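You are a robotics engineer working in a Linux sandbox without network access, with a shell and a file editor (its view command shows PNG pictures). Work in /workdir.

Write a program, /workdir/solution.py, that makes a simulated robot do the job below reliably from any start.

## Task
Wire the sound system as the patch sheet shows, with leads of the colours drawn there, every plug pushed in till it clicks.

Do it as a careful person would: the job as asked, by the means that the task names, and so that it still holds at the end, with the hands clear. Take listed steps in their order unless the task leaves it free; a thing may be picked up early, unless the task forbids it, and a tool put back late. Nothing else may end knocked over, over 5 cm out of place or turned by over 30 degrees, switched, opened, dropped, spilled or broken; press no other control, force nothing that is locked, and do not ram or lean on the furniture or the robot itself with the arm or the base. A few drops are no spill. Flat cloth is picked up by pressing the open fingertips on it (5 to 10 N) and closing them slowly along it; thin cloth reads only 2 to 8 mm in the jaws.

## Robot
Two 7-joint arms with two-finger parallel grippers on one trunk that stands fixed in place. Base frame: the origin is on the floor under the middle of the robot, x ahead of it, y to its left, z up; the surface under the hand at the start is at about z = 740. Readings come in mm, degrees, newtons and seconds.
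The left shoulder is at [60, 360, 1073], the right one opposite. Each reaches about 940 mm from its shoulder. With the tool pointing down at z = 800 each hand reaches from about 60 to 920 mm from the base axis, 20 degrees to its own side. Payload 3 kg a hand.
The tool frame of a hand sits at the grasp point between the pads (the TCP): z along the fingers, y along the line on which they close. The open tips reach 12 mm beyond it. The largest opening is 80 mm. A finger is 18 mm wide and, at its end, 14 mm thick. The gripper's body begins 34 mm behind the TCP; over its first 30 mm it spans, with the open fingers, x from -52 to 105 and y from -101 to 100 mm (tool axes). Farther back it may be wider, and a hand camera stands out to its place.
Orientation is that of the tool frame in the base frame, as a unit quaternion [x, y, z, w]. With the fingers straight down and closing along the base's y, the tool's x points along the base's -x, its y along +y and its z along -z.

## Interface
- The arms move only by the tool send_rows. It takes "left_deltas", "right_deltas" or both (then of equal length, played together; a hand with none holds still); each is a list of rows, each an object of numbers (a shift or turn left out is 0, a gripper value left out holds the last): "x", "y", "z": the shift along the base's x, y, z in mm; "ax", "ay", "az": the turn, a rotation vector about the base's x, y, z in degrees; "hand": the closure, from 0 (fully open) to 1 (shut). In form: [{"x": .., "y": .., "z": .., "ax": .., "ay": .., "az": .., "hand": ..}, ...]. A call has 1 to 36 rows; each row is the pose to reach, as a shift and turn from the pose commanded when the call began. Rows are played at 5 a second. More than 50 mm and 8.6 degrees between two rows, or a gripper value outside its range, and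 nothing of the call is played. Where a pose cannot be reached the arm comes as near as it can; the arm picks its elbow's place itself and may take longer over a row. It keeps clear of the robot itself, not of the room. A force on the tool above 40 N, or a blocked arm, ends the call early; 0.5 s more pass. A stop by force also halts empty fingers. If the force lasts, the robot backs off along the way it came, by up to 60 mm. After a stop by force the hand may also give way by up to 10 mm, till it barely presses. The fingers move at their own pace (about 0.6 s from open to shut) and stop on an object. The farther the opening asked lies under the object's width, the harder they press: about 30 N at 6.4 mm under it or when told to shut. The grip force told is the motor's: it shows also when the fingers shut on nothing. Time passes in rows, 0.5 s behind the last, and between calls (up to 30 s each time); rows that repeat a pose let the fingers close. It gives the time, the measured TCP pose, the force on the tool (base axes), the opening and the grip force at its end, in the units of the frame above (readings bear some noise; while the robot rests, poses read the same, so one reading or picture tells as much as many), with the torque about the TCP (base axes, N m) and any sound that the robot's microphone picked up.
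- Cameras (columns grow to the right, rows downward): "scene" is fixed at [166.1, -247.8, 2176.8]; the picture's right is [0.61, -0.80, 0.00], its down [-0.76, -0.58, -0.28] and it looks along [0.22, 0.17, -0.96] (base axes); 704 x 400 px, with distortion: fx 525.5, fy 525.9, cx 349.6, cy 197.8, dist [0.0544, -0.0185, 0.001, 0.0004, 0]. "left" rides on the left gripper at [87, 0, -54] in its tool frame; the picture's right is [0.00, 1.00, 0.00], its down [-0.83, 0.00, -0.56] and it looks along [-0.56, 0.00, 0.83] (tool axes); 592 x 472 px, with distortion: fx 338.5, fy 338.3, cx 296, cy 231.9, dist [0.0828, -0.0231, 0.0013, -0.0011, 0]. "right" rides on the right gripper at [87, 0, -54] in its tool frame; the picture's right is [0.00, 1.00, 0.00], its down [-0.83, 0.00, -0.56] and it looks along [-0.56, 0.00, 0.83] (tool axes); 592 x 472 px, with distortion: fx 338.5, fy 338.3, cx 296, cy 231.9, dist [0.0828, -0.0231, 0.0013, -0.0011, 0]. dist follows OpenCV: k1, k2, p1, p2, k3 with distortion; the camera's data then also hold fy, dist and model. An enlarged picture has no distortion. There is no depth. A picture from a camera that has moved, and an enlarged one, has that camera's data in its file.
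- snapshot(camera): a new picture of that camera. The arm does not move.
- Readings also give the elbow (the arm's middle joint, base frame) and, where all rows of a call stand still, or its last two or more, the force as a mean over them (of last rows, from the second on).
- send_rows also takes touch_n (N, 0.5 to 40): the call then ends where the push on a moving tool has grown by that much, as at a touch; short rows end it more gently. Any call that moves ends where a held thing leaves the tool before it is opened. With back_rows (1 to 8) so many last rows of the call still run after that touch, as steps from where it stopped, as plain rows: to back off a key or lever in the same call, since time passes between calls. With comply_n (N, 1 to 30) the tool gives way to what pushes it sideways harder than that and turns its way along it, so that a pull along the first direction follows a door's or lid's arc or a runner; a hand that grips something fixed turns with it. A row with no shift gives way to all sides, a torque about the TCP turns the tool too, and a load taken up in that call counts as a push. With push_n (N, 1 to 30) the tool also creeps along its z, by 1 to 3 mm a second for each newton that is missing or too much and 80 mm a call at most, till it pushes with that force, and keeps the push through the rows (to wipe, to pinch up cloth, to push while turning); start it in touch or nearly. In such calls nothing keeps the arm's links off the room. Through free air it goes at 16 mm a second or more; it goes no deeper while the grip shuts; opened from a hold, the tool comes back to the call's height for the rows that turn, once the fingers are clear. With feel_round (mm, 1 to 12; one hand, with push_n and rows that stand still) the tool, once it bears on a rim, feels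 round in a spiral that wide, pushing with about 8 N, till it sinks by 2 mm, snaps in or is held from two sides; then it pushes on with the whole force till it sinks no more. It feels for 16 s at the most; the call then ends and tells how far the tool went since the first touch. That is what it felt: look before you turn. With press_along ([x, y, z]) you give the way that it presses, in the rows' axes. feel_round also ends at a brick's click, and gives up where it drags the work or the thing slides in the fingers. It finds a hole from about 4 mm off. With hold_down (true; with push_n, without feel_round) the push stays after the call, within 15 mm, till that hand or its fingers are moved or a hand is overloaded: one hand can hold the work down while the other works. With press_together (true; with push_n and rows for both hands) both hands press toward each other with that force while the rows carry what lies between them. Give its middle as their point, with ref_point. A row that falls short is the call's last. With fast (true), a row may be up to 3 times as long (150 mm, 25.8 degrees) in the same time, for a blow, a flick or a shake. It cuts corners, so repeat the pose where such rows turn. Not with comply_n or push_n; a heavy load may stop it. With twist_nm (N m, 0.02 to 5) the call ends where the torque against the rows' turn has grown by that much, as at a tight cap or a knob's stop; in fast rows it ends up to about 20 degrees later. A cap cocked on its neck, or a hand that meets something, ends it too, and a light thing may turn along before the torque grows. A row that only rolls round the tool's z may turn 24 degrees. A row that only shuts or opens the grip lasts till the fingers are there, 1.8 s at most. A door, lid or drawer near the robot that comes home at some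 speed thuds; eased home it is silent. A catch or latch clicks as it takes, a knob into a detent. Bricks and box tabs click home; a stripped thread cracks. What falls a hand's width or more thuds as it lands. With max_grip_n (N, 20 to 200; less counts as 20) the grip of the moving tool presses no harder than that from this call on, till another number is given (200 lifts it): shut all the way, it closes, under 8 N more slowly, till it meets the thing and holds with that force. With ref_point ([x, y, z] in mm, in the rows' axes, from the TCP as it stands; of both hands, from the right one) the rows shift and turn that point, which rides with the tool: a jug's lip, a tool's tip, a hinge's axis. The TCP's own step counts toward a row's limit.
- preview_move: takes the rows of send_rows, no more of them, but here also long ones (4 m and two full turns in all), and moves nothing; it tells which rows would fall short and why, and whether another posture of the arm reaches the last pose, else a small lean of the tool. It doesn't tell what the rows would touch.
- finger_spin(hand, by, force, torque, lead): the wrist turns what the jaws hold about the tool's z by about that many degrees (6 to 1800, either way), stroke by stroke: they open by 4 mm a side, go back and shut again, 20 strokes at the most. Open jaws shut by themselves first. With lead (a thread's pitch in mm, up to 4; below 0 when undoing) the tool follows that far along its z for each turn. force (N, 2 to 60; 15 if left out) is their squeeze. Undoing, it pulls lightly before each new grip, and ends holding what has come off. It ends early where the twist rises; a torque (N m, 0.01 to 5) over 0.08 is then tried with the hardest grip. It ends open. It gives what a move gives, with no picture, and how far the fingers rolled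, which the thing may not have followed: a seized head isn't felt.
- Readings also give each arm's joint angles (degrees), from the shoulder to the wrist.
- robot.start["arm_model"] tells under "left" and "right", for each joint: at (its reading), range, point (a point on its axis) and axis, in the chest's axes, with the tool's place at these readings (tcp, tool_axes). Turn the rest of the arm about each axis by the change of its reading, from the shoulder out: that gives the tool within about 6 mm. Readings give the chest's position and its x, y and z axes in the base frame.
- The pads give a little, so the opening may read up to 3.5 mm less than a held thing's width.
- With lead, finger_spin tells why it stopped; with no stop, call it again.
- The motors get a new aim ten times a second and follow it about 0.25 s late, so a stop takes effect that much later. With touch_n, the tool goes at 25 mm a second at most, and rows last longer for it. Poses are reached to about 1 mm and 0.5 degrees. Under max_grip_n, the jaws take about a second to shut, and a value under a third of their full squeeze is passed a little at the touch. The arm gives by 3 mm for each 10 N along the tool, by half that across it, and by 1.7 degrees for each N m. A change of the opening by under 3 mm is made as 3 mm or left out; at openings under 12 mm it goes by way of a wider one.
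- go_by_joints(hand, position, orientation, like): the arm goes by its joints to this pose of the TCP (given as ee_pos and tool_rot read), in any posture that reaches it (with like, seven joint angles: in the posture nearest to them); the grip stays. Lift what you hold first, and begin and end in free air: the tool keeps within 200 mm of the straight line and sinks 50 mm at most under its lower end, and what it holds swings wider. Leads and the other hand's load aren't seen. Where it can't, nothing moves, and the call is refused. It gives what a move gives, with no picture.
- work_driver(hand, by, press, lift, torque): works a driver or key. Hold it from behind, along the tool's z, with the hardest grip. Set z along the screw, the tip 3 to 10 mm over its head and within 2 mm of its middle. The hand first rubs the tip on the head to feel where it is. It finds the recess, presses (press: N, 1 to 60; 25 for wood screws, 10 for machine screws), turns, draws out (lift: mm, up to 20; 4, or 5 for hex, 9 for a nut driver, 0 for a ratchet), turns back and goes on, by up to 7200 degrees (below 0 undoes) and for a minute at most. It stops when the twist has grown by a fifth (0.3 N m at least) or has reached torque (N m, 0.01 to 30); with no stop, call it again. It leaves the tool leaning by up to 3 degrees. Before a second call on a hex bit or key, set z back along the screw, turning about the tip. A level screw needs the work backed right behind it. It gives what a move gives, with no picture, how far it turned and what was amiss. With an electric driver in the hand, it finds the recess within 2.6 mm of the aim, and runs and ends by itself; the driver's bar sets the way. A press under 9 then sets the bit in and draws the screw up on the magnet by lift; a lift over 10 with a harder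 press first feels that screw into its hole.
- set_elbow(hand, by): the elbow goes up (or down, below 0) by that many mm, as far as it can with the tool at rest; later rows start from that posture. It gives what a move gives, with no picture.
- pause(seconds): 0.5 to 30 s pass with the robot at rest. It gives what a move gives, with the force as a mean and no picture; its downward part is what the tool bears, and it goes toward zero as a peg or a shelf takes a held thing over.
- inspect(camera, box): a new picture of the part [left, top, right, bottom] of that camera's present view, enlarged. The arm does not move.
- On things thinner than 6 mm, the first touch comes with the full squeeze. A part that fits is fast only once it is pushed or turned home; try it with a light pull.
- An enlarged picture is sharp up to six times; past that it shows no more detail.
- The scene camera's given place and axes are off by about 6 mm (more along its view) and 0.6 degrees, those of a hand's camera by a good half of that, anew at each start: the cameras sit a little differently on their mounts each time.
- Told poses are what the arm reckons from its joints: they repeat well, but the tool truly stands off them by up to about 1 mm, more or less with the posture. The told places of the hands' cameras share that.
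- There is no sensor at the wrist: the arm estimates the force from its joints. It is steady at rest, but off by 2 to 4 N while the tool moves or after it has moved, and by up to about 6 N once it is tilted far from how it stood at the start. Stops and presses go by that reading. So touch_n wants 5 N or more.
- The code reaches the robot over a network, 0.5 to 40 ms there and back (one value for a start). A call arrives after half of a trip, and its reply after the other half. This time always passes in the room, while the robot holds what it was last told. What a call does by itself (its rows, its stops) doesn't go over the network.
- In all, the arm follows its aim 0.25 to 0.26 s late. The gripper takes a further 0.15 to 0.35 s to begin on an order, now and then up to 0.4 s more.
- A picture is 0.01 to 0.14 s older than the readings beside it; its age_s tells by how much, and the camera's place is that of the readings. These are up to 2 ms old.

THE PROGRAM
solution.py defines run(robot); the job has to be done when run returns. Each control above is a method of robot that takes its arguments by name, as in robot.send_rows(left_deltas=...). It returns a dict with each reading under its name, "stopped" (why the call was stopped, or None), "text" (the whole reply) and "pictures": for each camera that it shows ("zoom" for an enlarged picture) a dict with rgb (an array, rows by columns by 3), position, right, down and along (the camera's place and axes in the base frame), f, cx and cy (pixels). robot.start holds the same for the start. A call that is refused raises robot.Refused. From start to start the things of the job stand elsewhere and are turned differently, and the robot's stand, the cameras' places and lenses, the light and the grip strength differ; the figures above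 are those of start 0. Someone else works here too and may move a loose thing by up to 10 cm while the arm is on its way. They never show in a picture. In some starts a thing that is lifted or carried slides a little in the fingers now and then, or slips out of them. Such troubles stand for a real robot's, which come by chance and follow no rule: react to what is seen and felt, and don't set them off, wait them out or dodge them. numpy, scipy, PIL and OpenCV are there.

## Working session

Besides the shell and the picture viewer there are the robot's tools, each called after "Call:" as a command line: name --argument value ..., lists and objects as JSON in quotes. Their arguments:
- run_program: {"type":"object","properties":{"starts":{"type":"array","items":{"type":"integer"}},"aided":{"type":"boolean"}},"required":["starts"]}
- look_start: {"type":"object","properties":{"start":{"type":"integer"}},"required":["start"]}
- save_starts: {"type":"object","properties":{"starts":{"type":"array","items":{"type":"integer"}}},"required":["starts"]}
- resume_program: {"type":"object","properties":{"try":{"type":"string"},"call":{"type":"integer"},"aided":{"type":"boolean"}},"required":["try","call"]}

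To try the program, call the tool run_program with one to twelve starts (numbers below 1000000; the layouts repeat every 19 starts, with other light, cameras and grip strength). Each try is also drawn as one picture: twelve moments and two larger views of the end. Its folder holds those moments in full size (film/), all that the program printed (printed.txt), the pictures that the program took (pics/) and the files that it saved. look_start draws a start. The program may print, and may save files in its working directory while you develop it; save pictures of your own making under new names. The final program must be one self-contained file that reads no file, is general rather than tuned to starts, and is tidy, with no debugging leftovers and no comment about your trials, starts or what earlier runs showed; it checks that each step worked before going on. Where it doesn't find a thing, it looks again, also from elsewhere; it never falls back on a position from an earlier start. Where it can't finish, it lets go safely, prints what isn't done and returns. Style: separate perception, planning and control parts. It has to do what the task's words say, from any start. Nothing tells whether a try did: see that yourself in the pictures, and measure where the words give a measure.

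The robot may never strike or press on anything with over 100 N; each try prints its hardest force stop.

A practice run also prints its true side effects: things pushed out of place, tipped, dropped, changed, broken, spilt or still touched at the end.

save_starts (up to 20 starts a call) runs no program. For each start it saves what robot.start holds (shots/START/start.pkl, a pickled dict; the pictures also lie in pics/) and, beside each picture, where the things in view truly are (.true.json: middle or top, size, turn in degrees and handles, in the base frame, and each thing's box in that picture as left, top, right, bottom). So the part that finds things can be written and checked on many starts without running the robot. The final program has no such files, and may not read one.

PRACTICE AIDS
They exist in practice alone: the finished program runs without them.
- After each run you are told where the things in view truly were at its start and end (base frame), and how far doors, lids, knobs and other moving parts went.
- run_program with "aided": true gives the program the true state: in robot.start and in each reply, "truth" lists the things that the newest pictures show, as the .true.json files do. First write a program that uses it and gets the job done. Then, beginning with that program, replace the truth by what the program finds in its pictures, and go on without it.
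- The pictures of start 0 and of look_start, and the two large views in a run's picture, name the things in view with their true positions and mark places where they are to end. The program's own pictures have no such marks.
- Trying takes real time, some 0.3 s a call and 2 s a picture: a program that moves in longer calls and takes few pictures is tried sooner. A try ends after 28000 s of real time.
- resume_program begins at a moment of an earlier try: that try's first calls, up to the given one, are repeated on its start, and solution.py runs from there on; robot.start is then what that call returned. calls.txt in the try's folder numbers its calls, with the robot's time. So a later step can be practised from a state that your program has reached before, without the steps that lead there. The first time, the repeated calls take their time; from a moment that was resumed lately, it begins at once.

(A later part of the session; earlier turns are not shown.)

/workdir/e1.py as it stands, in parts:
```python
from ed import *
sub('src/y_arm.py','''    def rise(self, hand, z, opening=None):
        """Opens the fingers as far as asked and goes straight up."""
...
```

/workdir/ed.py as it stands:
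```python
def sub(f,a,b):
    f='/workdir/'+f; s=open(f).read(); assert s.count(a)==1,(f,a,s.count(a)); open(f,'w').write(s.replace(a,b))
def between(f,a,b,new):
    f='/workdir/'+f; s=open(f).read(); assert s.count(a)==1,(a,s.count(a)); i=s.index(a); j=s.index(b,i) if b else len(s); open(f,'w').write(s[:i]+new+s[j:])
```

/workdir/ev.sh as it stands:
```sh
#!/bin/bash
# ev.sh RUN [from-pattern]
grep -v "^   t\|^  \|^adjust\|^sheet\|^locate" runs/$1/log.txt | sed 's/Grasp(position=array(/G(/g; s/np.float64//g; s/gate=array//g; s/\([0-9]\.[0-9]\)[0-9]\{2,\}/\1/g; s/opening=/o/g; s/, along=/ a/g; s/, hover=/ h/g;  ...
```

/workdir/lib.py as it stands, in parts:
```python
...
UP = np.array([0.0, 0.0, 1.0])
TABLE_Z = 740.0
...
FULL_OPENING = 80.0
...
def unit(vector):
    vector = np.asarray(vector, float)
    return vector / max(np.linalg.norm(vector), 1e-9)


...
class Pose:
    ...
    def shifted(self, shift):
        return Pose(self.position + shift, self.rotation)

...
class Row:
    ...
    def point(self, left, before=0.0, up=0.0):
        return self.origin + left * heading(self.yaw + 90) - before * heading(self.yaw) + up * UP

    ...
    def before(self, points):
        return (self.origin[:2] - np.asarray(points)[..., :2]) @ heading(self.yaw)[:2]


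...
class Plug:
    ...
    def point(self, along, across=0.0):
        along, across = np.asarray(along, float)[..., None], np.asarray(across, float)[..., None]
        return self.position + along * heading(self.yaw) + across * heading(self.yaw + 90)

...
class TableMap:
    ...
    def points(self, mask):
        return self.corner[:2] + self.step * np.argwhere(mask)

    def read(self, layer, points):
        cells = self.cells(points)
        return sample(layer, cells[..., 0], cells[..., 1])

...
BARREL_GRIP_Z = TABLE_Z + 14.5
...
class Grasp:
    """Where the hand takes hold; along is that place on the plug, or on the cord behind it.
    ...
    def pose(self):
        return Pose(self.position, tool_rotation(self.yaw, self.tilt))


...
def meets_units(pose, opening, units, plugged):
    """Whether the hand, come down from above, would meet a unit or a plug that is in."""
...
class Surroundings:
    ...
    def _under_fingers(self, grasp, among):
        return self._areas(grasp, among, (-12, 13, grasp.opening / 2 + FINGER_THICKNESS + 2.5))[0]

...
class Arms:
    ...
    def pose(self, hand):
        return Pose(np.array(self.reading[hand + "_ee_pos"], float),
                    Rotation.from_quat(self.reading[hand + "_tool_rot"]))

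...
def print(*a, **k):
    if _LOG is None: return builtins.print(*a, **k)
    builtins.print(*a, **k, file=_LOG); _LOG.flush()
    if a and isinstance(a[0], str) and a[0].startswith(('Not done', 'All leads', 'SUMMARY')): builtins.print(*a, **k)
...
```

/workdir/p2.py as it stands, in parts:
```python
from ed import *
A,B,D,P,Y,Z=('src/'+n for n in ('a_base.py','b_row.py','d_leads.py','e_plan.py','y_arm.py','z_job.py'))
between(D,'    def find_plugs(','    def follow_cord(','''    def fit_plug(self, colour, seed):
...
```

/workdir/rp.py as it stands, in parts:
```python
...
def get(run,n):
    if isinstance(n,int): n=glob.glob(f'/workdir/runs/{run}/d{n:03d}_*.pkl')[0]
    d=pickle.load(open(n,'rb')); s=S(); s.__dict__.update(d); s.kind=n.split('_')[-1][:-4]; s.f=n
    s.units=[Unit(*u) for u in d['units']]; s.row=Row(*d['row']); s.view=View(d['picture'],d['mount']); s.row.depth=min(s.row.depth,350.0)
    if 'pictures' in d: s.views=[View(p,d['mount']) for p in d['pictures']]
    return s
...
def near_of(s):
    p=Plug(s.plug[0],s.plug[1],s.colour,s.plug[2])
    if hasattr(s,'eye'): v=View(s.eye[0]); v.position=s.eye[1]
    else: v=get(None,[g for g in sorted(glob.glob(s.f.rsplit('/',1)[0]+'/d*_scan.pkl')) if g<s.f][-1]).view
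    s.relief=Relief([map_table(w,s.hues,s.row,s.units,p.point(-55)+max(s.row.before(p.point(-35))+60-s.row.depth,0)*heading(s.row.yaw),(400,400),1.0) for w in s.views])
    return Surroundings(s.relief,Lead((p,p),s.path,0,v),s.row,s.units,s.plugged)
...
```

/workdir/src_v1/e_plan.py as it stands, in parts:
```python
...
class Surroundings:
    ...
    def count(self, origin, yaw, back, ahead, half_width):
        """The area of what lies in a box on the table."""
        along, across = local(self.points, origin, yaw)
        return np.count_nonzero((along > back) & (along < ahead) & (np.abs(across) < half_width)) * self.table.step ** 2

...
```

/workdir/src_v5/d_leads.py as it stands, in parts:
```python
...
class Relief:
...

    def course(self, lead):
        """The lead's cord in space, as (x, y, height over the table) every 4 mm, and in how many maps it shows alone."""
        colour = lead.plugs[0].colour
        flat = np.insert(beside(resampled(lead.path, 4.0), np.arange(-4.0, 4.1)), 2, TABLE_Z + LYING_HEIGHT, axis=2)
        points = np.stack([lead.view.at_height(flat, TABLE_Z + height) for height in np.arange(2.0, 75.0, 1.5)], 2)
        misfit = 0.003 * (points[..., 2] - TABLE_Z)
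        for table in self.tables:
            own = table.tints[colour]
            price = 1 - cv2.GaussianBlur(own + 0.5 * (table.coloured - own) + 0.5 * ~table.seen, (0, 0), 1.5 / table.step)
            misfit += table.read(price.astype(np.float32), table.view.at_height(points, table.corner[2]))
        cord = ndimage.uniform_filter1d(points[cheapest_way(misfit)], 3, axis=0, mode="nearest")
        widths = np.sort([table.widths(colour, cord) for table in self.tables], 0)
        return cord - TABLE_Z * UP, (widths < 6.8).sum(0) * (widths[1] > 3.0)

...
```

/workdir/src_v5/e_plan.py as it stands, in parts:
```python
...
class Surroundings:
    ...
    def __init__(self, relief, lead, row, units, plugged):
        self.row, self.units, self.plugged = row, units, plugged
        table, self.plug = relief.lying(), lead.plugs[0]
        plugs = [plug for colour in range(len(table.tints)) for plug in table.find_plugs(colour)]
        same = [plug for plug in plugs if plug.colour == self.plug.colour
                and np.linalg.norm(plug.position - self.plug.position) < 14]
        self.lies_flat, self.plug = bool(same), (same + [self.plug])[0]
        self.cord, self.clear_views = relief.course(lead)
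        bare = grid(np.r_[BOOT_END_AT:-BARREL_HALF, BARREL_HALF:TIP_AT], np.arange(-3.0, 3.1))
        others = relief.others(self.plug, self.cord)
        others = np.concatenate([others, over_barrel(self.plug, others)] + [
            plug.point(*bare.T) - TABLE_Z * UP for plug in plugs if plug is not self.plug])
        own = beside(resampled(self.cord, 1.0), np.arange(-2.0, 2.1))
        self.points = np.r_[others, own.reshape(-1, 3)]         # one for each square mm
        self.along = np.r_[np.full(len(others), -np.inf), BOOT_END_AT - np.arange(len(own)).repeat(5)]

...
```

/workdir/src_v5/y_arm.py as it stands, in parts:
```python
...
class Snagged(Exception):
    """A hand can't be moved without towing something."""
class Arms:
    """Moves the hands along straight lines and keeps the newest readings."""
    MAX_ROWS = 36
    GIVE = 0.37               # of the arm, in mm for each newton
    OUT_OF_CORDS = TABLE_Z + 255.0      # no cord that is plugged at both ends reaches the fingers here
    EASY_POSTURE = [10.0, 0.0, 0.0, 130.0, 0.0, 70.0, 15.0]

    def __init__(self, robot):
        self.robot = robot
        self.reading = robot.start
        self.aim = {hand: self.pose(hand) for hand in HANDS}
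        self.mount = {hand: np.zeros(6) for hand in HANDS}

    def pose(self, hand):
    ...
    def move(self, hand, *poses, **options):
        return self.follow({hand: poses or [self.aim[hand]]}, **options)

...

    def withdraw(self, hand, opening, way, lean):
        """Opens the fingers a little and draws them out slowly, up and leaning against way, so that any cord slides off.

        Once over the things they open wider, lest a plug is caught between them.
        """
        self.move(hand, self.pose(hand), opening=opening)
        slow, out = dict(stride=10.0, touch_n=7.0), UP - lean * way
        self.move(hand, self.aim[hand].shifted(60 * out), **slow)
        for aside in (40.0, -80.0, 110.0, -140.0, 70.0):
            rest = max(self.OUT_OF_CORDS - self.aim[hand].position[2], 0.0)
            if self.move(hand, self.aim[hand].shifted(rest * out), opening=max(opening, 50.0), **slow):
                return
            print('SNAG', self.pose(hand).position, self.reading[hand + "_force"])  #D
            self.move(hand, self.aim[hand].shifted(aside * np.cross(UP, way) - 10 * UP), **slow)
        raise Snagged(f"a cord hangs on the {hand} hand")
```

View /workdir/v/m.png

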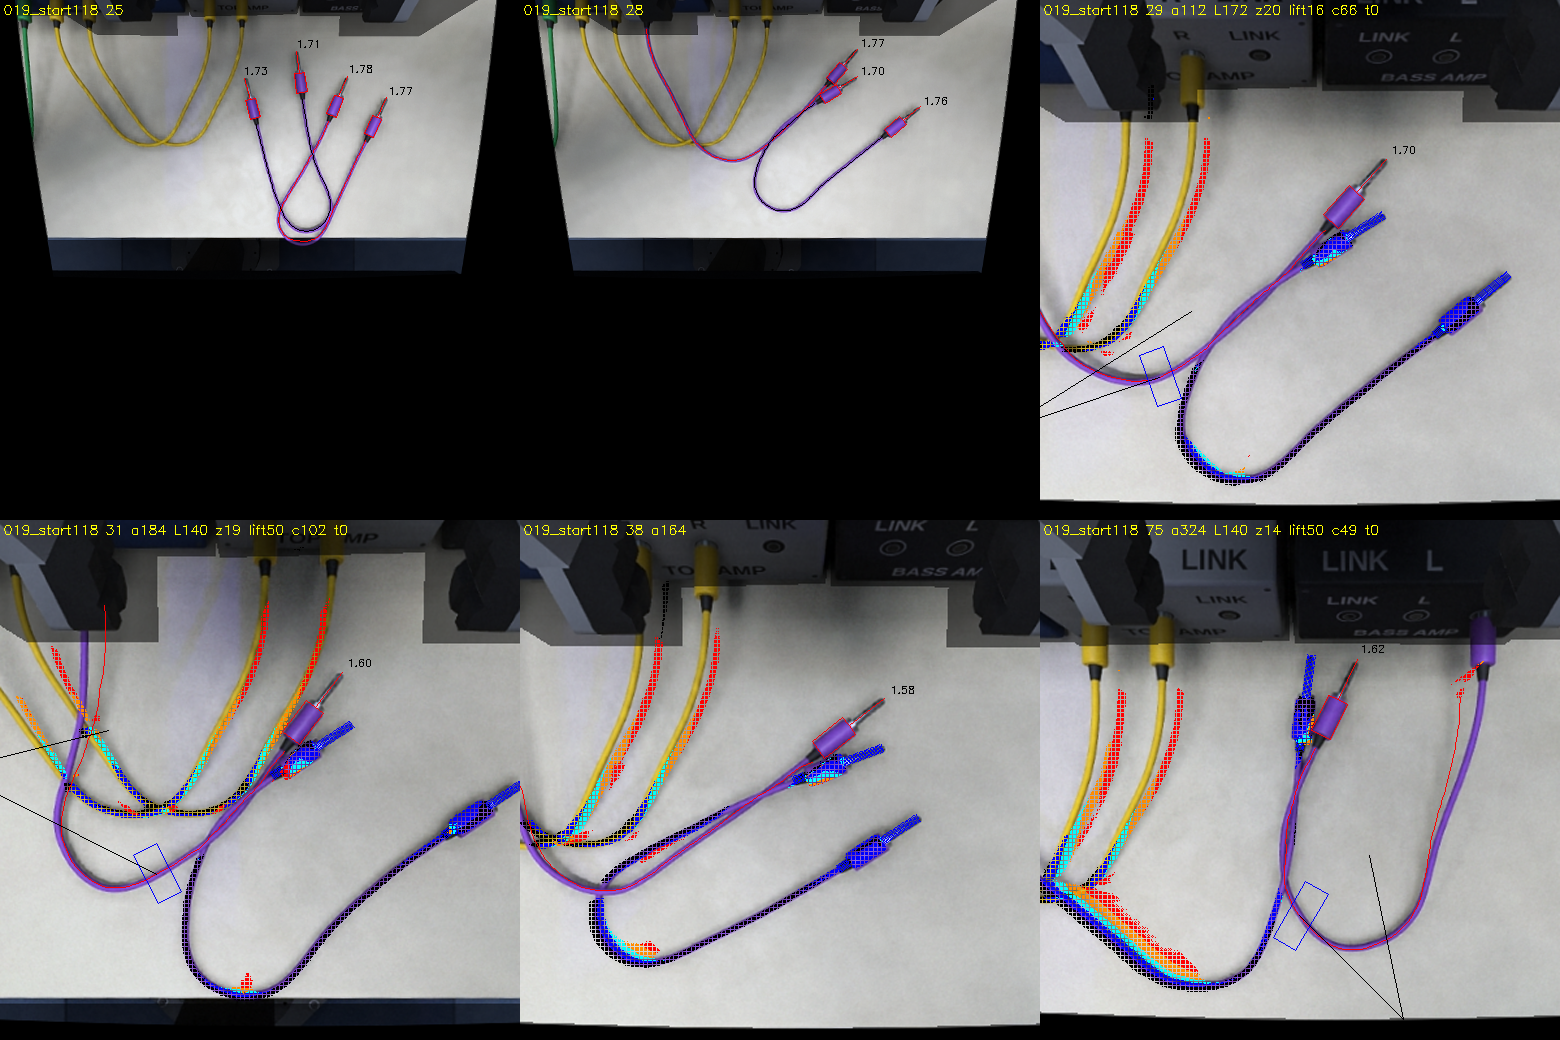

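```bash
cd /workdir && cat > t11.py <<'E'
from rp import *
import re
rows=[]
for run in sorted(glob.glob('/workdir/runs/01[369]_start*')):
    if run.endswith(('013_start101','016_start108','016_start110')): continue
    L=open(run+'/log.txt').read().split('\n')
    for i,l in enumerate(L):
        if l.startswith('CLOSE'):
            n=int(l.split()[1]); g=L[i+1].split()
            stuck=[x for x in L[:i] if x.startswith('STEP')][-1].split()[-1]
            if g[0]=='GRASP' and float(g[1])>8: rows.append((run.split('/')[-1],n,float(g[1]),int(stuck)))
print(len(rows))
cases=[]
for run,n,area,stuck in rows:
    s=get(run,n)
    if not hasattr(s,'eye'): continue
    near=near_of(s); best=(1e9,)
    for along in (44,38,32):
        for skew in (0,-20,20):
            g=Grasp(np.r_[near.plug.point(along)[:2],BARREL_GRIP_Z],near.plug.yaw+skew,4.0,14.0+4*bool(skew),along)
            if not meets_units(g.pose(),g.opening,near.units,near.plugged):
                best=min(best,(near._under_fingers(g,near.points[:,2]<21),near._under_fingers(g,near.points[:,2]>=21),along,skew))
    print(run,n,area,'stuck',stuck,'flat',near.lies_flat,'before',round(near.row.before(near.plug.position)),'pin',best)
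E
time python3 t11.py
```

```text
65
013_start104 39 inf stuck 0 flat True before 43 pin (1000000000.0,)
013_start97 23 inf stuck 0 flat True before 66 pin (1000000000.0,)
013_start97 25 inf stuck 1 flat True before 67 pin (1000000000.0,)
013_start97 29 inf stuck 2 flat True before 67 pin (1000000000.0,)
013_start97 31 inf stuck 3 flat True before 66 pin (1000000000.0,)
013_start97 33 inf stuck 4 flat True before 66 pin (1000000000.0,)
013_start97 37 inf stuck 5 flat True before 66 pin (1000000000.0,)
013_start97 42 87.0 stuck 0 flat True before 109 pin (np.int64(31), np.int64(0), 32, 20)
013_start98 17 30.0 stuck 0 flat True before 85 pin (1000000000.0,)
013_start98 40 inf stuck 0 flat True before 52 pin (1000000000.0,)
013_start99 29 31.0 stuck 0 flat True before 95 pin (np.int64(0), np.int64(0), 32, 20)
013_start99 31 126.0 stuck 1 flat True before 132 pin (np.int64(0), np.int64(0), 32, 20)
013_start99 38 inf stuck 2 flat True before 83 pin (1000000000.0,)
013_start99 44 inf stuck 3 flat True before 82 pin (1000000000.0,)
016_start107 11 inf stuck 0 flat True before 50 pin (1000000000.0,)
016_start109 34 inf stuck 0 flat True before 70 pin (1000000000.0,)
016_start109 36 inf stuck 1 flat True before 68 pin (1000000000.0,)
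016_start109 42 18.0 stuck 2 flat True before 135 pin (np.int64(0), np.int64(0), 32, 0)
016_start112 8 34.0 stuck 0 flat True before 146 pin (np.int64(46), np.int64(0), 44, 20)
016_start112 40 inf stuck 0 flat True before 88 pin (1000000000.0,)
016_start112 42 132.0 stuck 1 flat True before 123 pin (np.int64(0), np.int64(115), 38, 0)
016_start113 17 175.0 stuck 0 flat True before 82 pin (1000000000.0,)
016_start116 23 inf stuck 0 flat True before 62 pin (1000000000.0,)
016_start116 25 inf stuck 1 flat True before 62 pin (1000000000.0,)
016_start116 29 inf stuck 2 flat True before 62 pin (1000000000.0,)
016_start116 31 inf stuck 3 flat True before 62 pin (1000000000.0,)
016_start116 33 inf stuck 4 flat True before 62 pin (1000000000.0,)
016_start116 37 inf stuck 5 flat True before 62 pin (1000000000.0,)
016_start116 42 111.0 stuck 0 flat True before 109 pin (np.int64(0), np.int64(0), 38, 20)
019_start108 20 10.0 stuck 0 flat True before 145 pin (np.int64(83), np.int64(2), 32, 20)
019_start108 22 156.0 stuck 1 flat True before 176 pin (np.int64(0), np.int64(0), 32, -20)
019_start108 26 12.0 stuck 2 flat True before 209 pin (np.int64(251), np.int64(28), 32, 20)
019_start108 28 220.0 stuck 3 flat True before 174 pin (np.int64(168), np.int64(10), 44, -20)
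019_start108 29 inf stuck 3 flat False before 156 pin (np.int64(0), np.int64(0), 32, 0)
019_start108 34 30.0 stuck 0 flat True before 195 pin (np.int64(0), np.int64(0), 32, 0)
019_start108 39 266.0 stuck 0 flat True before 102 pin (np.int64(53), np.int64(0), 44, 0)
019_start108 43 87.0 stuck 0 flat True before 176 pin (np.int64(137), np.int64(0), 32, 20)
019_start108 53 27.0 stuck 1 flat True before 115 pin (np.int64(0), np.int64(0), 38, 20)
019_start110 20 14.0 stuck 0 flat True before 128 pin (np.int64(0), np.int64(49), 44, 0)
019_start110 31 inf stuck 0 flat True before 53 pin (1000000000.0,)
019_start117 17 16.0 stuck 0 flat True before 88 pin (1000000000.0,)
019_start117 28 inf stuck 0 flat True before 60 pin (1000000000.0,)
019_start117 30 111.0 stuck 1 flat True before 163 pin (np.int64(0), np.int64(101), 44, 0)
019_start117 37 34.0 stuck 0 flat True before 76 pin (1000000000.0,)
019_start117 48 inf stuck 0 flat True before 66 pin (1000000000.0,)
019_start118 29 112.0 stuck 0 flat True before 94 pin (np.int64(0), np.int64(0), 32, 20)
019_start118 31 184.0 stuck 1 flat True before 134 pin (np.int64(0), np.int64(104), 32, 0)
019_start118 38 164.0 stuck 2 flat True before 121 pin (np.int64(0), np.int64(0), 32, 0)
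019_start118 44 166.0 stuck 3 flat True before 122 pin (np.int64(0), np.int64(0), 32, 0)
019_start118 50 163.0 stuck 4 flat True before 122 pin (np.int64(0), np.int64(0), 32, 0)
019_start118 57 241.0 stuck 5 flat True before 128 pin (np.int64(0), np.int64(0), 38, 20)
019_start118 75 324.0 stuck 0 flat True before 60 pin (1000000000.0,)
019_start118 81 106.0 stuck 1 flat True before 82 pin (1000000000.0,)
019_start118 88 138.0 stuck 2 flat True before 84 pin (1000000000.0,)
019_start118 94 inf stuck 3 flat True before 43 pin (1000000000.0,)
019_start118 100 11.0 stuck 4 flat True before 52 pin (1000000000.0,)
019_start120 20 18.0 stuck 0 flat True before 146 pin (np.int64(0), np.int64(5), 44, 0)
019_start120 24 210.0 stuck 1 flat True before 191 pin (np.int64(143), np.int64(0), 32, -20)
019_start123 39 inf stuck 0 flat True before 43 pin (1000000000.0,)
019_start125 23 inf stuck 0 flat True before 56 pin (1000000000.0,)
019_start125 25 inf stuck 1 flat True before 56 pin (1000000000.0,)
019_start125 29 inf stuck 2 flat True before 56 pin (1000000000.0,)
019_start125 31 inf stuck 3 flat True before 56 pin (1000000000.0,)
019_start126 11 inf stuck 0 flat True before 47 pin (1000000000.0,)
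019_start126 13 93.0 stuck 1 flat True before 187 pin (np.int64(17), np.int64(100), 44, -20)
real	1m34.970s
user	1m55.359s
sys	0m15.116s
```

```bash
cd /workdir && cat > tab.py <<'E'
import glob,re,collections,sys
T=collections.defaultdict(list)
for run in sorted(glob.glob('/workdir/runs/0*_start*')):
    r,st=run.split('/')[-1].split('_start'); st=int(st)
    if st<95 or int(r)<int(sys.argv[1] if len(sys.argv)>1 else 13): continue
    try: L=open(run+'/log.txt').read()
    except: continue
    if 'sheet' not in L: continue
    T[st%19].append(f"{r}/{st}: s{L.count('STEP')} f{L.count('FETCH')} r{L.count('RESEAT')} m{L.count('MISSED')} g{L.count('SNAG')} t{L.count('thud')}{'' if 'All leads' in L else ' FAIL'}")
for k in sorted(T): print(k,' | '.join(T[k]))
E
python3 tab.py; for r in 019_start108 019_start117; do ./ev.sh $r 150 | grep "^STEP\|^FETCH\|^GRASP\|^MISS\|^TRACK\|PUSH.*False" | cut -c1-130; echo; done
```

```text
0 013/95: s13 f1 r1 m1 g0 t0 | 016/114: s13 f1 r1 m1 g1 t1
1 013/96: s13 f1 r1 m1 g0 t0 | 016/115: s13 f1 r1 m1 g1 t1
2 013/97: s21 f8 r2 m1 g0 t0 | 016/116: s21 f8 r2 m1 g1 t1
3 013/98: s15 f3 r1 m1 g0 t0 FAIL | 019/117: s18 f6 r1 m1 g1 t1
4 013/99: s17 f5 r1 m1 g0 t1 | 019/118: s25 f11 r2 m1 g2 t1
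5 013/100: s13 f1 r1 m1 g0 t0 | 019/119: s13 f1 r1 m1 g1 t1
6 013/101: s32 f15 r0 m5 g0 t0 FAIL | 016/101: s13 f1 r1 m1 g1 t1 | 019/120: s15 f3 r1 m1 g1 t1
7 013/102: s13 f1 r1 m1 g0 t0 | 016/102: s13 f1 r2 m1 g1 t1 | 019/121: s13 f1 r2 m1 g1 t1
8 013/103: s13 f1 r1 m1 g0 t0 | 019/122: s13 f1 r1 m1 g1 t1
9 013/104: s14 f2 r1 m1 g0 t0 | 019/123: s14 f2 r1 m1 g1 t1
10 013/105: s14 f1 r1 m2 g0 t0 | 019/124: s13 f1 r1 m1 g1 t1
11 013/106: s13 f1 r1 m1 g0 t0 | 019/125: s12 f5 r1 m1 g6 t1 FAIL
12 016/107: s14 f2 r1 m1 g1 t1 | 019/126: s15 f3 r1 m1 g1 t1
13 016/108: s51 f33 r6 m6 g1 t1 FAIL | 019/108: s23 f7 r1 m2 g1 t1
14 016/109: s15 f3 r1 m2 g1 t1
15 016/110: s58 f43 r7 m1 g4 t5 FAIL | 019/110: s15 f3 r1 m1 g1 t1
16 016/111: s13 f1 r1 m1 g1 t1
17 016/112: s17 f4 r1 m2 g1 t1
18 016/113: s15 f2 r1 m1 g1 t2
STEP 0 (1, 1) left [571. 156. 746.] 10 0.29 stuck 0
GRASP 0 True [0.8 0.4 0. ] -1 1.75 0 G([570.08, 156.13, 754.5 ] y9.1 t12, o28 a-2 h0.0, ([0., 0., 0.]))
STEP 0 (0, 2) left [583. 246. 746.] 34 0.24 stuck 0
GRASP 0 True [0.4 0.5 0. ] 1 1.75 0 G([581.59, 245.19, 754.5 ] y35.1 t12, o28 a-2 h0.0, ([0., 0., 0.]))
STEP 0 (1, 0) left [603. 304. 746.] -2 0.23 stuck 0
GRASP 0 True [0.3 0.2 0. ] -1 1.77 0 G([601.58, 304.68, 754.5 ] y-2.8 t12, o28 a-2 h0.0, ([0., 0., 0.]))
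STEP 0 (0, 1) left [611. 368. 746.] 36 0.14 stuck 0
GRASP 0 True [-1.  -0.3  0. ] 1 1.76 0 G([608.67, 366.84, 754.5 ] y36.8 t12, o28 a-2 h0.0, ([0., 0., 0.]))
STEP 1 (2, 1) right [572.   4. 746.] 27 0.31 stuck 0
GRASP 0 True [ 0.5 -0.1  0. ] 1 1.76 0 G([571.19,   2.92, 754.5 ] y28.0 t12, o28 a-2 h0.0, ([0., 0., 0.]))
STEP 1 (1, 3) left [554.  68. 746.] 57 0.57 stuck 0
GRASP 0 True [-1.1 -1.6  0. ] 0 1.78 0 G([551.86,  65.06, 754.5 ] y56.8 t12, o28 a-2 h0.0, ([0., 0., 0.]))
STEP 1 (1, 2) left [ 546. -164.  746.] -62 0.58 stuck 0
GRASP 10 True [-1.2  1.3  0. ] 0 1.76 -28 G([ 546.17, -164.34,  754.5 ] y-89.1 t12, o35 a2 h18.0, ([-24.58,  41.66,  -0.  ]))
FETCH (G([461.3 , -39.13, 753.6 ] y-47.6 t4.0, o14.0 a-149.0 h0.0, ([0., 0., 0.])), 'to', array([501.,  61., 757.]), 'lift', 50, '
STEP 1 (2, 0) left [ 515. -129.  746.] -59 0.86 stuck 1
GRASP 156 True [-1.  -0.7  0. ] 1 1.14 28 G([ 515.5 , -131.53,  754.5 ] y-30.0 t12, o35 a2 h0.0, ([0., 0., 0.]))
FETCH (G([460.83, -39.28, 753.6 ] y-59.9 t4.0, o14.0 a-101.0 h0.0, ([0., 0., 0.])), 'to', array([401., -79., 757.]), 'lift', 10, '
STEP 1 (1, 2) left [ 482. -100.  746.] -101 0.62 stuck 2
GRASP 12 True [-0.9 -1.2  0. ] -4 1.52 -28 G([ 480.3 , -102.86,  754.5 ] y-132.8 t12, o35 a2 h18.0, ([-25.11,  -9.46,   0.  ]))
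MISSED 35.0 [ 0.9 -0.1  3.8]
STEP 1 (1, 2) left [ 516. -119.  746.] -85 0.49 stuck 3
GRASP 220 True [ 0.2 -2.8  0. ] 6 1.21 0 G([ 516.68, -124.  ,  754.5 ] y-78.8 t12, o23 a2 h18.0, ([-28.26, -11.71,   0.  ]))
STEP 1 (2, 0) right [ 534. -153.  746.] -51 0.79 stuck 3
GRASP inf False [0. 0. 0.] 0 1.33 None None
FETCH (G([480.21,  27.57, 753.6 ] y-58.4 t4.0, o14.0 a-149.0 h0.0, ([0., 0., 0.])), 'to', array([420., 188., 757.]), 'lift', 50, '
STEP 1 (1, 2) left [500.  51. 746.] -60 0.37 stuck 4
GRASP 0 True [ 0.5 -3.2  0. ] -4 1.75 0 G([499.5 ,  50.03, 754.5 ] y-64.0 t12, o28 a-2 h0.0, ([0., 0., 0.]))
STEP 1 (2, 0) left [495. -18. 746.] -53 0.86 stuck 0
GRASP 30 True [ 0.6 -0.   0. ] 0 1.75 0 G([490.42, -11.82, 754.5 ] y-53.1 t12, o28 a-8 h18.0, ([ 27.58, -16.83,   0.  ]))
FETCH (G([466.29,  26.38, 756.  ] y-63.9 t4.0, o14.0 a-53.0 h0.0, ([0., 0., 0.])), 'to', array([446., 106., 757.]), 'lift', 50, 'c
STEP 1 (2, 0) left [458.  24. 746.] -85 0.86 stuck 1
GRASP 0 True [-1.  0.  0.] -3 1.66 0 G([456.44,  25.59, 754.5 ] y-88.0 t12, o28 a-2 h0.0, ([0., 0., 0.]))
STEP 2 (3, 1) right [ 588. -247.  746.] 9 0.19 stuck 0
GRASP 266 True [0.4 0.8 0. ] -1 1.71 -28 G([ 589.99, -245.81,  754.5 ] y-20.0 t12, o35 a2 h18.0, ([11.28, -4.1 ,  0.  ]))
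STEP 2 (3, 1) right [ 477. -296.  746.] -4 0.6 stuck 0
GRASP 0 True [ 1.9 -0.1  0. ] -2 1.74 0 G([ 480.73, -296.2 ,  754.5 ] y-6.0 t12, o23 a2 h0.0, ([0., 0., 0.]))
STEP 2 (1, 4) right [ 514. -236.  746.] 33 0.54 stuck 0
GRASP 87 True [0.6 0.2 0. ] 0 1.7 7 G([ 515.91, -235.05,  754.5 ] y39.8 t12, o23 a2 h18.0, ([ 3.85, 42.25,  0.  ]))
FETCH (G([ 444.15, -310.26,  754.5 ] y65.0 t4.0, o14.0 a-101.0 h0.0, ([0., 0., 0.])), 'to', array([ 424., -410.,  757.]), 'lift', 
STEP 2 (1, 4) right [ 438. -312.  746.] 79 0.68 stuck 1
GRASP 0 True [-0.   0.8  0. ] 2 1.62 0 G([ 437.35, -313.28,  754.5 ] y81.1 t12, o28 a-2 h18.0, ([  8.19, -25.55,  -0.  ]))
STEP 2 (1, 5) right [ 581. -210.  746.] -9 0.45 stuck 0
GRASP 1 True [-0.6 -1.3  0. ] 3 1.43 0 G([ 575.5 , -210.58,  754.5 ] y-6.0 t12, o23 a-5 h18.0, ([0., 0., 0.]))
STEP 2 (3, 2) right [ 593. -243.  746.] -42 0.63 stuck 0
GRASP 0 True [-0.3  0.1  0. ] 0 1.62 14 G([ 591.26, -241.95,  754.5 ] y-28.0 t12, o28 a-2 h18.0, ([0., 0., 0.]))
PUSH (3, 2) False False [-54.6  37.4  27.2] [ 0.   -0.42  0.84]
STEP 2 (3, 2) right [ 576. -252.  746.] -49 0.68 stuck 1
GRASP 27 True [-1.4 -0.1  0. ] 3 1.39 0 G([ 569.33, -246.57,  754.5 ] y-46.0 t12, o28 a-8 h18.0, ([ 8.93, 25.3 ,  0.  ]))
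FETCH (G([ 517.52, -185.62,  754.5 ] y-48.7 t4.0, o14.0 a-85.0 h0.0, ([0., 0., 0.])), 'to', array([ 457., -226.,  757.]), 'lift', 
TRACK 1 (array([ 3.  , -0.04,  0.  ]), (-1.5))
STEP 2 (3, 2) right [ 515. -288.  746.] -71 0.84 stuck 2
GRASP 0 True [-0.8  2.2  0. ] 0 1.73 0 G([ 513.19, -284.12,  754.5 ] y-71.1 t12, o28 a-2 h0.0, ([0., 0., 0.]))

STEP 0 (1, 1) left [479. 161. 746.] 30 0.38 stuck 0
GRASP 0 True [0.8 0.6 0. ] -1 1.71 0 G([478.19, 160.83, 754.5 ] y28.8 t12, o28 a-2 h0.0, ([0., 0., 0.]))
STEP 0 (0, 2) left [485. 264. 746.] 35 0.51 stuck 0
GRASP 0 True [-0.2 -0.4  0. ] 0 1.74 0 G([483.29, 262.56, 754.5 ] y35.1 t12, o28 a-2 h0.0, ([0., 0., 0.]))
STEP 0 (1, 0) left [509. 324. 746.] -2 0.49 stuck 0
GRASP 0 True [-0.4 -0.5  0. ] -1 1.76 0 G([506.89, 323.88, 754.5 ] y-2.8 t12, o28 a-2 h0.0, ([0., 0., 0.]))
STEP 0 (0, 1) left [515. 388. 746.] 39 0.45 stuck 0
GRASP 0 True [-1.5 -1.3  0. ] 1 1.75 0 G([506.93, 381.32, 754.5 ] y40.0 t12, o28 a-8 h0.0, ([0., 0., 0.]))
STEP 1 (2, 1) right [463.  48. 746.] -15 0.68 stuck 0
GRASP 0 True [ 1.6 -0.9  0. ] -1 1.75 0 G([463.  ,  47.88, 754.5 ] y-16.0 t12, o28 a-2 h0.0, ([0., 0., 0.]))
STEP 1 (1, 3) left [502. 112. 746.] 9 0.24 stuck 0
GRASP 16 True [-0.5  0.5  0. ] 1 1.56 -28 G([503.34, 112.94, 754.5 ] y-18.0 t12, o35 a2 h18.0, ([  2.  , -13.27,   0.  ]))
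FETCH (G([409.4 ,  72.89, 754.5 ] y58.8 t4.0, o14.0 a-101.0 h0.0, ([0., 0., 0.])), 'to', array([370.,  -7., 757.]), 'lift', 10, 'c
STEP 1 (1, 3) right [430.  76. 746.] 61 0.48 stuck 1
GRASP 0 True [-0.4 -1.3  0. ] 0 1.77 0 G([428.45,  73.2 , 754.5 ] y61.1 t12, o28 a-2 h0.0, ([0., 0., 0.]))
STEP 1 (1, 2) left [435. -96. 746.] 19 0.43 stuck 0
GRASP 0 True [0.6 1.3 0. ] 0 1.77 0 G([437.27, -94.4 , 754.5 ] y19.1 t12, o23 a2 h0.0, ([0., 0., 0.]))
STEP 1 (2, 0) right [530. 114. 746.] 14 0.43 stuck 0
GRASP inf True [-0.8 -0.8  0. ] 1 1.74 None None
FETCH (G([477.43,  98.67, 754.5 ] y17.3 t4.0, o14.0 a-53.0 h0.0, ([0., 0., 0.])), 'to', array([377.,  78., 757.]), 'lift', 50, 'co
STEP 1 (2, 0) right [428. 159. 746.] 59 0.55 stuck 1
GRASP 111 True [-0.9  1.2  0. ] 0 1.56 0 G([427.84, 162.  , 754.5 ] y59.1 t12, o28 a2 h18.0, ([-52.43, -17.64,   0.  ]))
FETCH (G([407.19, 126.59, 754.5 ] y60.8 t4.0, o14.0 a-37.0 h0.0, ([0., 0., 0.])), 'to', array([347.,  46., 757.]), 'lift', 10, 'co
STEP 1 (2, 0) right [340. 115. 746.] 96 0.46 stuck 2
GRASP 0 True [-0.6  0.   0. ] 2 1.67 0 G([340.18, 112.62, 754.5 ] y98.0 t12, o28 a-2 h0.0, ([0., 0., 0.]))
STEP 2 (1, 4) right [ 514. -163.  746.] 1 0.46 stuck 0
GRASP 34 True [0.  0.9 0. ] -2 1.51 -7 G([ 516.  , -162.26,  754.5 ] y-8.1 t16, o23 a2 h18.0, ([-21.24, -21.19,  -0.  ]))
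FETCH (G([ 442.06, -159.55,  754.5 ] y-3.6 t4.0, o14.0 a-69.0 h0.0, ([0., 0., 0.])), 'to', array([ 362., -180.,  757.]), 'lift', 1
STEP 2 (1, 4) left [ 437. -180.  746.] -2 0.6 stuck 1
GRASP 0 True [1.2 1.5 0. ] 0 1.73 0 G([ 436.6 , -178.37,  754.5 ] y-2.0 t12, o28 a-2 h0.0, ([0., 0., 0.]))
STEP 2 (3, 1) right [ 478. -214.  746.] -50 0.76 stuck 0
GRASP 0 True [ 0.3 -1.6  0. ] 0 1.78 0 G([ 472.87, -209.69,  754.5 ] y-50.0 t12, o28 a-8 h0.0, ([0., 0., 0.]))
STEP 2 (3, 2) right [ 476. -395.  746.] -23 0.62 stuck 0
GRASP 0 True [-0.2  0.4  0. ] -1 1.72 0 G([ 474.24, -393.43,  754.5 ] y-24.0 t12, o28 a-2 h0.0, ([0., 0., 0.]))
STEP 2 (1, 5) right [ 525. -326.  746.] -1 0.44 stuck 0
GRASP inf True [0.3 0.9 0. ] -6 1.49 None None
FETCH (G([ 447.24, -321.96,  753.6 ] y0.9 t4.0, o14.0 a-77.0 h0.0, ([0., 0., 0.])), 'to', array([ 327., -302.,  757.]), 'lift', 10
STEP 2 (1, 5) left [ 368. -240.  746.] 63 0.87 stuck 1
GRASP 0 True [-0.2  1.   0. ] 0 1.76 0 G([ 366.8 , -240.92,  754.5 ] y63.1 t12, o28 a-2 h0.0, ([0., 0., 0.]))
```

```bash
cd /workdir && for r in 013_start106 016_start116; do ./ev.sh $r 170 | grep "^STEP 1\|^SCAN [0-9]* 1 \|RESEAT" | cut -c1-170 | awk '!/stuck [1-5]/' | head -16; echo; done; python3 rp.py 016_start116 13 19 22 019_start108 13 19 019_start117 13
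```

```text
SCAN 13 1 [] [(602, -22, 14, 1.79), (604, 44, -15, 1.79), (620, -88, 15, 1.77), (620, 109, -17, 1.6)] -> [([0, 2], 2.8, 420), ([3, 1], 2.8, 420)] 20.0
STEP 1 (1, 2) left [620. 109. 746.] -17 0.36 stuck 0
SCAN 16 1 [(1, 2)] [(691, 97, 0, 1.0), (631, 24, -7, 1.79), (619, -89, 16, 1.77), (602, -24, 15, 1.75)] -> [([0, 1], 3.4, 432), ([3, 2], 2.8, 420)] 20.0
STEP 1 (2, 0) right [631.  24. 746.] -7 0.51 stuck 0
SCAN 19 1 [] [(602, -23, 15, 1.79), (620, -88, 16, 1.74)] -> [([0, 1], 2.6, 420)] 20.0
STEP 1 (2, 1) right [620. -88. 746.] 16 0.31 stuck 0
SCAN 22 1 [(2, 1)] [(691, -177, 0, 1.0), (642, 0, 15, 1.71)] -> [([1, 0], 3.6, 436)] 20.0
STEP 1 (1, 3) left [642.  -0. 746.] 15 0.5 stuck 0
SUMMARY {'STEP': 12, 'SCAN': 12, 'FETCH': 0, 'MISSED': 0, 'PUSH': 12, 'snap': 12, 'RESEAT': 0} real 1132

SCAN 13 1 [] [(602, 35, -25, 1.78), (598, 211, -24, 1.77), (572, 148, -24, 1.77), (573, -26, -24, 1.73)] -> [([0, 3], 2.7, 420), ([1, 2], 4.4, 416)] 20.0
STEP 1 (2, 0) left [573. -26. 746.] -24 0.6 stuck 0
SCAN 16 1 [(2, 0)] [(693, -37, 1, 1.0), (597, 212, -24, 1.78), (571, 150, -23, 1.76), (633, 50, 10, 1.76)] -> [([0, 3], 3.3, 432), ([1, 2], 4.4, 416)] 20.0
STEP 1 (1, 2) left [633.  50. 746.] 10 0.35 stuck 0
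SCAN 19 1 [] [(598, 211, -21, 1.65), (572, 147, -21, 1.29)] -> [([1, 0], 4.4, 420)] 20.0
STEP 1 (2, 1) right [572. 147. 746.] -21 0.71 stuck 0
SCAN 22 1 [(2, 1)] [(693, -84, 0, 1.0), (627, 219, 49, 1.2)] -> [([1, 0], 4.8, 428)] 20.0
STEP 1 (1, 3) left [627. 219. 746.] 49 0.37 stuck 0
SCAN 24 1 [(2, 1)] [(694, -84, 0, 1.0), (629, 220, 45, 1.54)] -> [([0, 1], 2.7, 428)] 20.0
SCAN 28 1 [(2, 1)] [(693, -84, 0, 1.0), (628, 219, 48, 1.27)] -> [([1, 0], 5.0, 428)] 20.0
SCAN 30 1 [(2, 1)] [(694, -84, 0, 1.0), (629, 221, 47, 1.52)] -> [([0, 1], 3.0, 432)] 20.0
SCAN 32 1 [(2, 1)] [(694, -85, 0, 1.0), (629, 221, 45, 1.56)] -> [([1, 0], 3.0, 428)] 20.0
SCAN 36 1 [(2, 1)] [(693, -85, 0, 1.0), (627, 220, 48, 1.27)] -> [([1, 0], 5.1, 428)] 20.0
RESEAT (2, 1) 0.4 True False [-0.4 -0.4 -0.6]
SCAN 38 1 [] [(619, 143, 26, 1.77), (579, -66, -14, 1.58)] -> [([1, 0], 2.2, 420)] 20.0
STEP 1 (1, 3) left [619. 143. 746.] 26 0.28 stuck 0
```

View /workdir/v/m.png

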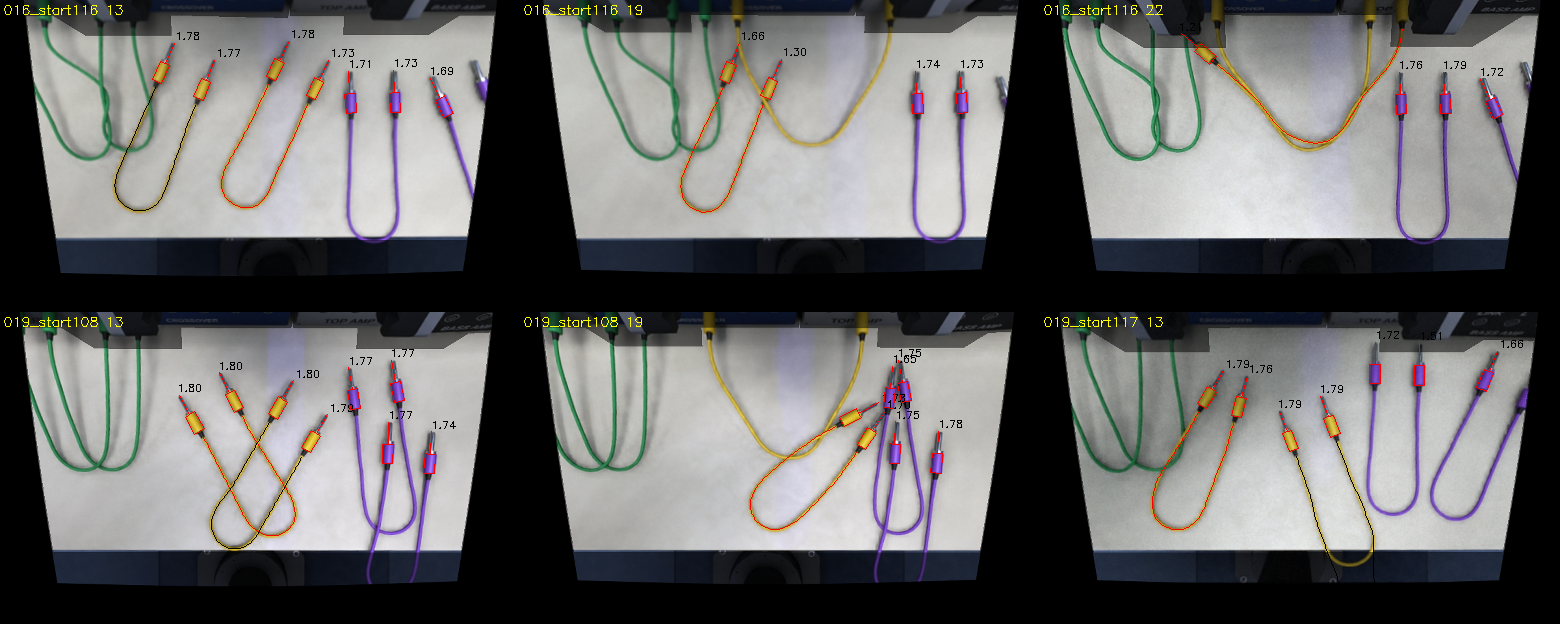

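```bash
cd /workdir && cat > /tmp/e.py <<'E'
import sys; sys.path.insert(0,'/workdir')
from ed import *
sub('d_leads.py','''    def course(self, lead):
        """The lead's cord in space, as (x, y, height over the table) every 4 mm, and in how many maps it shows alone."""
''','''    def course(self, lead, lies_flat):
        """The lead's cord in space, as (x, y, height over the table) every 4 mm, and in how many maps it shows alone.

        From a plug that lies flat it rises only slowly, which tells it from a like cord that runs over it.
        """
''')
sub('d_leads.py','''        misfit = 0.003 * (points[..., 2] - TABLE_Z)
''','''        heights, ceilings = points[..., 2] - TABLE_Z, 13.0 + np.arange(len(points))[:, None, None]
        misfit = 0.003 * heights + 0.1 * np.maximum(heights - ceilings, 0) * lies_flat
''')
sub('e_plan.py','relief.course(lead)','relief.course(lead, self.lies_flat)')
E
cat ed.py; python3 /tmp/e.py; python3 build.py lib; python3 rp.py 019_start125 23 25 31 016_start116 23 25 013_start97 23
```

```text
def sub(f,a,b):
    f='/workdir/'+f; s=open(f).read(); assert s.count(a)==1,(f,a,s.count(a)); open(f,'w').write(s.replace(a,b))
def between(f,a,b,new):
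    f='/workdir/'+f; s=open(f).read(); assert s.count(a)==1,(a,s.count(a)); i=s.index(a); j=s.index(b,i) if b else len(s); open(f,'w').write(s[:i]+new+s[j:])Traceback (most recent call last):
  File "/tmp/e.py", line 3, in <module>
    sub('d_leads.py','''    def course(self, lead):
    ~~~^^^^^^^^^^^^^^^^^^^^^^^^^^^^^^^^^^^^^^^^^^^^
            """The lead's cord in space, as (x, y, height over the table) every 4 mm, and in how many maps it shows alone."""
            ^^^^^^^^^^^^^^^^^^^^^^^^^^^^^^^^^^^^^^^^^^^^^^^^^^^^^^^^^^^^^^^^^^^^^^^^^^^^^^^^^^^^^^^^^^^^^^^^^^^^^^^^^^^^^^^^^
    ...<4 lines>...
            """
            ^^^
    ''')
    ^^^^
  File "/workdir/ed.py", line 2, in sub
    f='/workdir/'+f; s=open(f).read(); assert s.count(a)==1,(f,a,s.count(a)); open(f,'w').write(s.replace(a,b))
                       ~~~~^^^
FileNotFoundError: [Errno 2] No such file or directory: '/workdir/d_leads.py'
```

View /workdir/v/m.png

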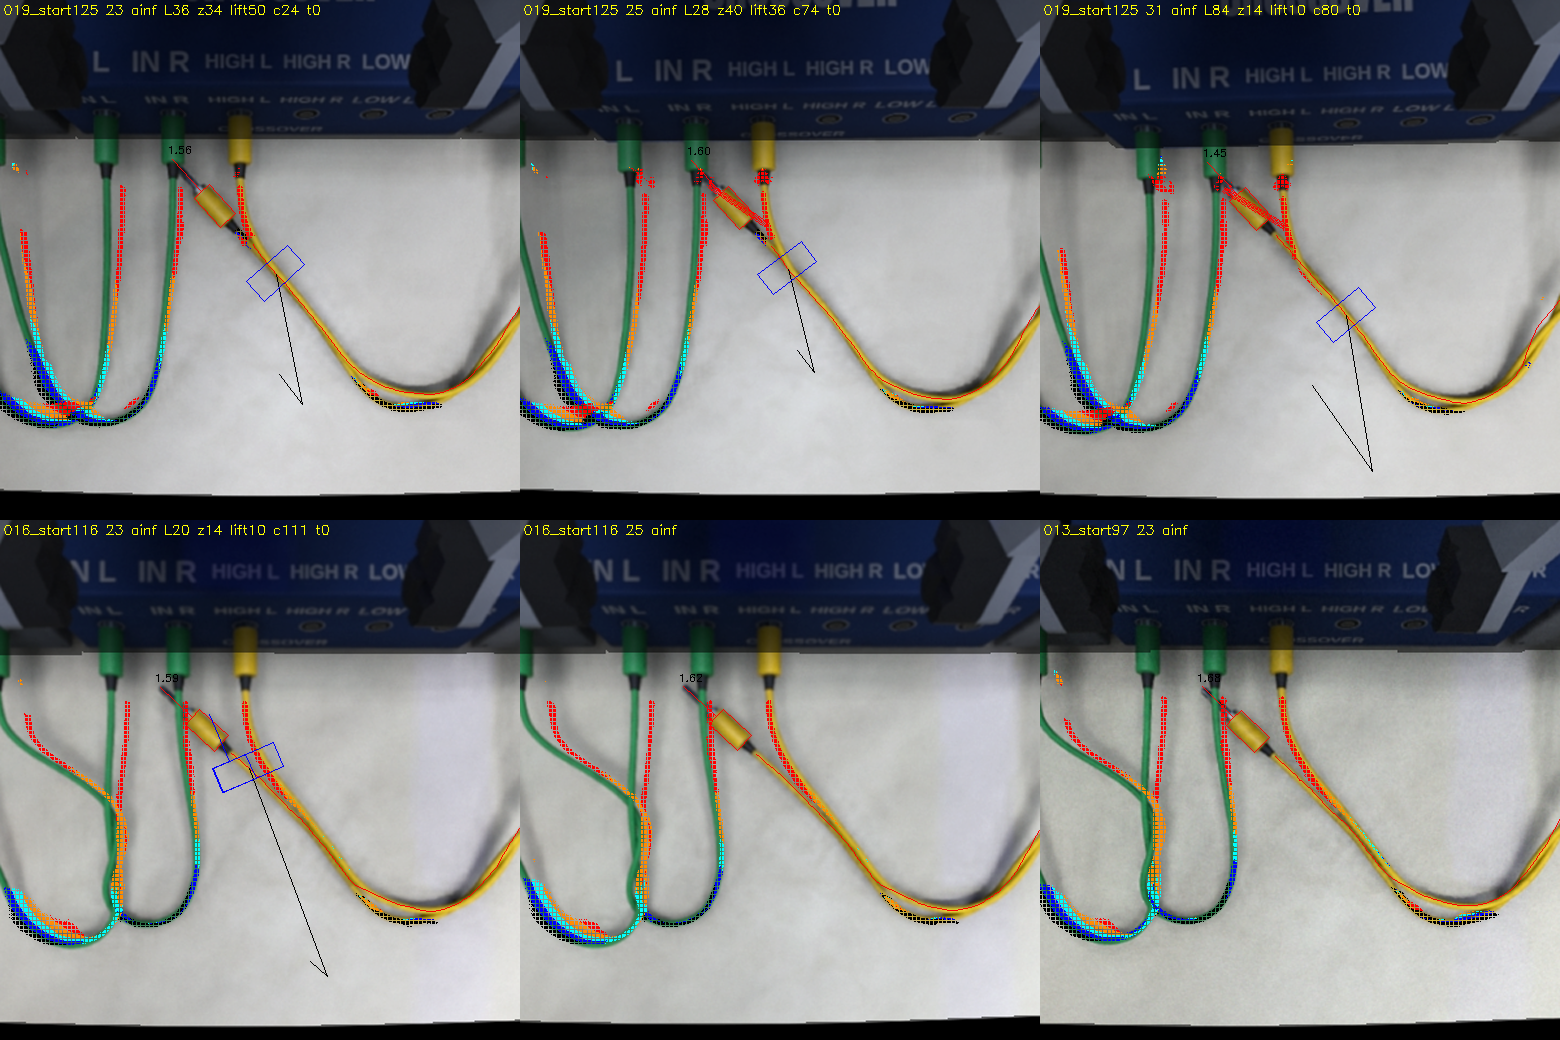

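```bash
cd /workdir && sed -i "s/sub('d_leads.py'/sub('src\/d_leads.py'/; s/sub('e_plan.py'/sub('src\/e_plan.py'/" /tmp/e.py && python3 /tmp/e.py && cat > /tmp/e2.py <<'E'
import sys; sys.path.insert(0,'/workdir')
from ed import *
between('src/y_arm.py','    def withdraw(self',None,'''    def withdraw(self, hand, opening, way, lean):
        """Opens the fingers a little and draws them out slowly, up and leaning against way, so that any cord slides off.

        Once over the things they open wider, lest a plug is caught between them.
        """
        self.move(hand, self.pose(hand), opening=opening)
        out = UP - lean * way
        self.move(hand, self.aim[hand].shifted(60 * out), **self.GENTLY)
        for aside, roll in ((0.0, 36), (40.0, 45), (-80.0, 45), (110.0, 54), (-140.0, 54), (70.0, 54)):
            rest = max(self.OUT_OF_CORDS - self.aim[hand].position[2], 0.0)
            if self.move(hand, self.aim[hand].shifted(rest * out), opening=max(opening, 50.0), **self.GENTLY):
                return
            print('SNAG', self.pose(hand).position, self.reading[hand + "_force"])  #D
            self.shake_off(hand, aside * np.cross(UP, way), roll)
        raise Snagged(f"a cord hangs on the {hand} hand")

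    def shake_off(self, hand, shift, roll):
        """Gives way to a cord that has caught on a finger's pad and rolls the open hand to both sides, till it drops."""
        slack = 30 * unit(self.reading[hand + "_force"])
        self.move(hand, self.aim[hand].shifted(slack), self.aim[hand].shifted(slack + shift), opening=FULL_OPENING,
                  **self.GENTLY)
        upright = self.aim[hand]
        for side in (1, -1):
            turns = Rotation.from_euler("x", side * np.arange(3.0, roll + 1, 3.0)[:, None], degrees=True)
            self.move(hand, *(Pose(upright.position, upright.rotation * turn) for turn in turns), **self.GENTLY)
            self.move(hand, upright)


''')
sub('src/y_arm.py','''    EASY_POSTURE =''','''    GENTLY = dict(stride=10.0, touch_n=7.0)
    EASY_POSTURE =''')
E
python3 /tmp/e2.py; python3 build.py lib; python3 rp.py 019_start125 23 25 29 31
```

```text
(no output)
```

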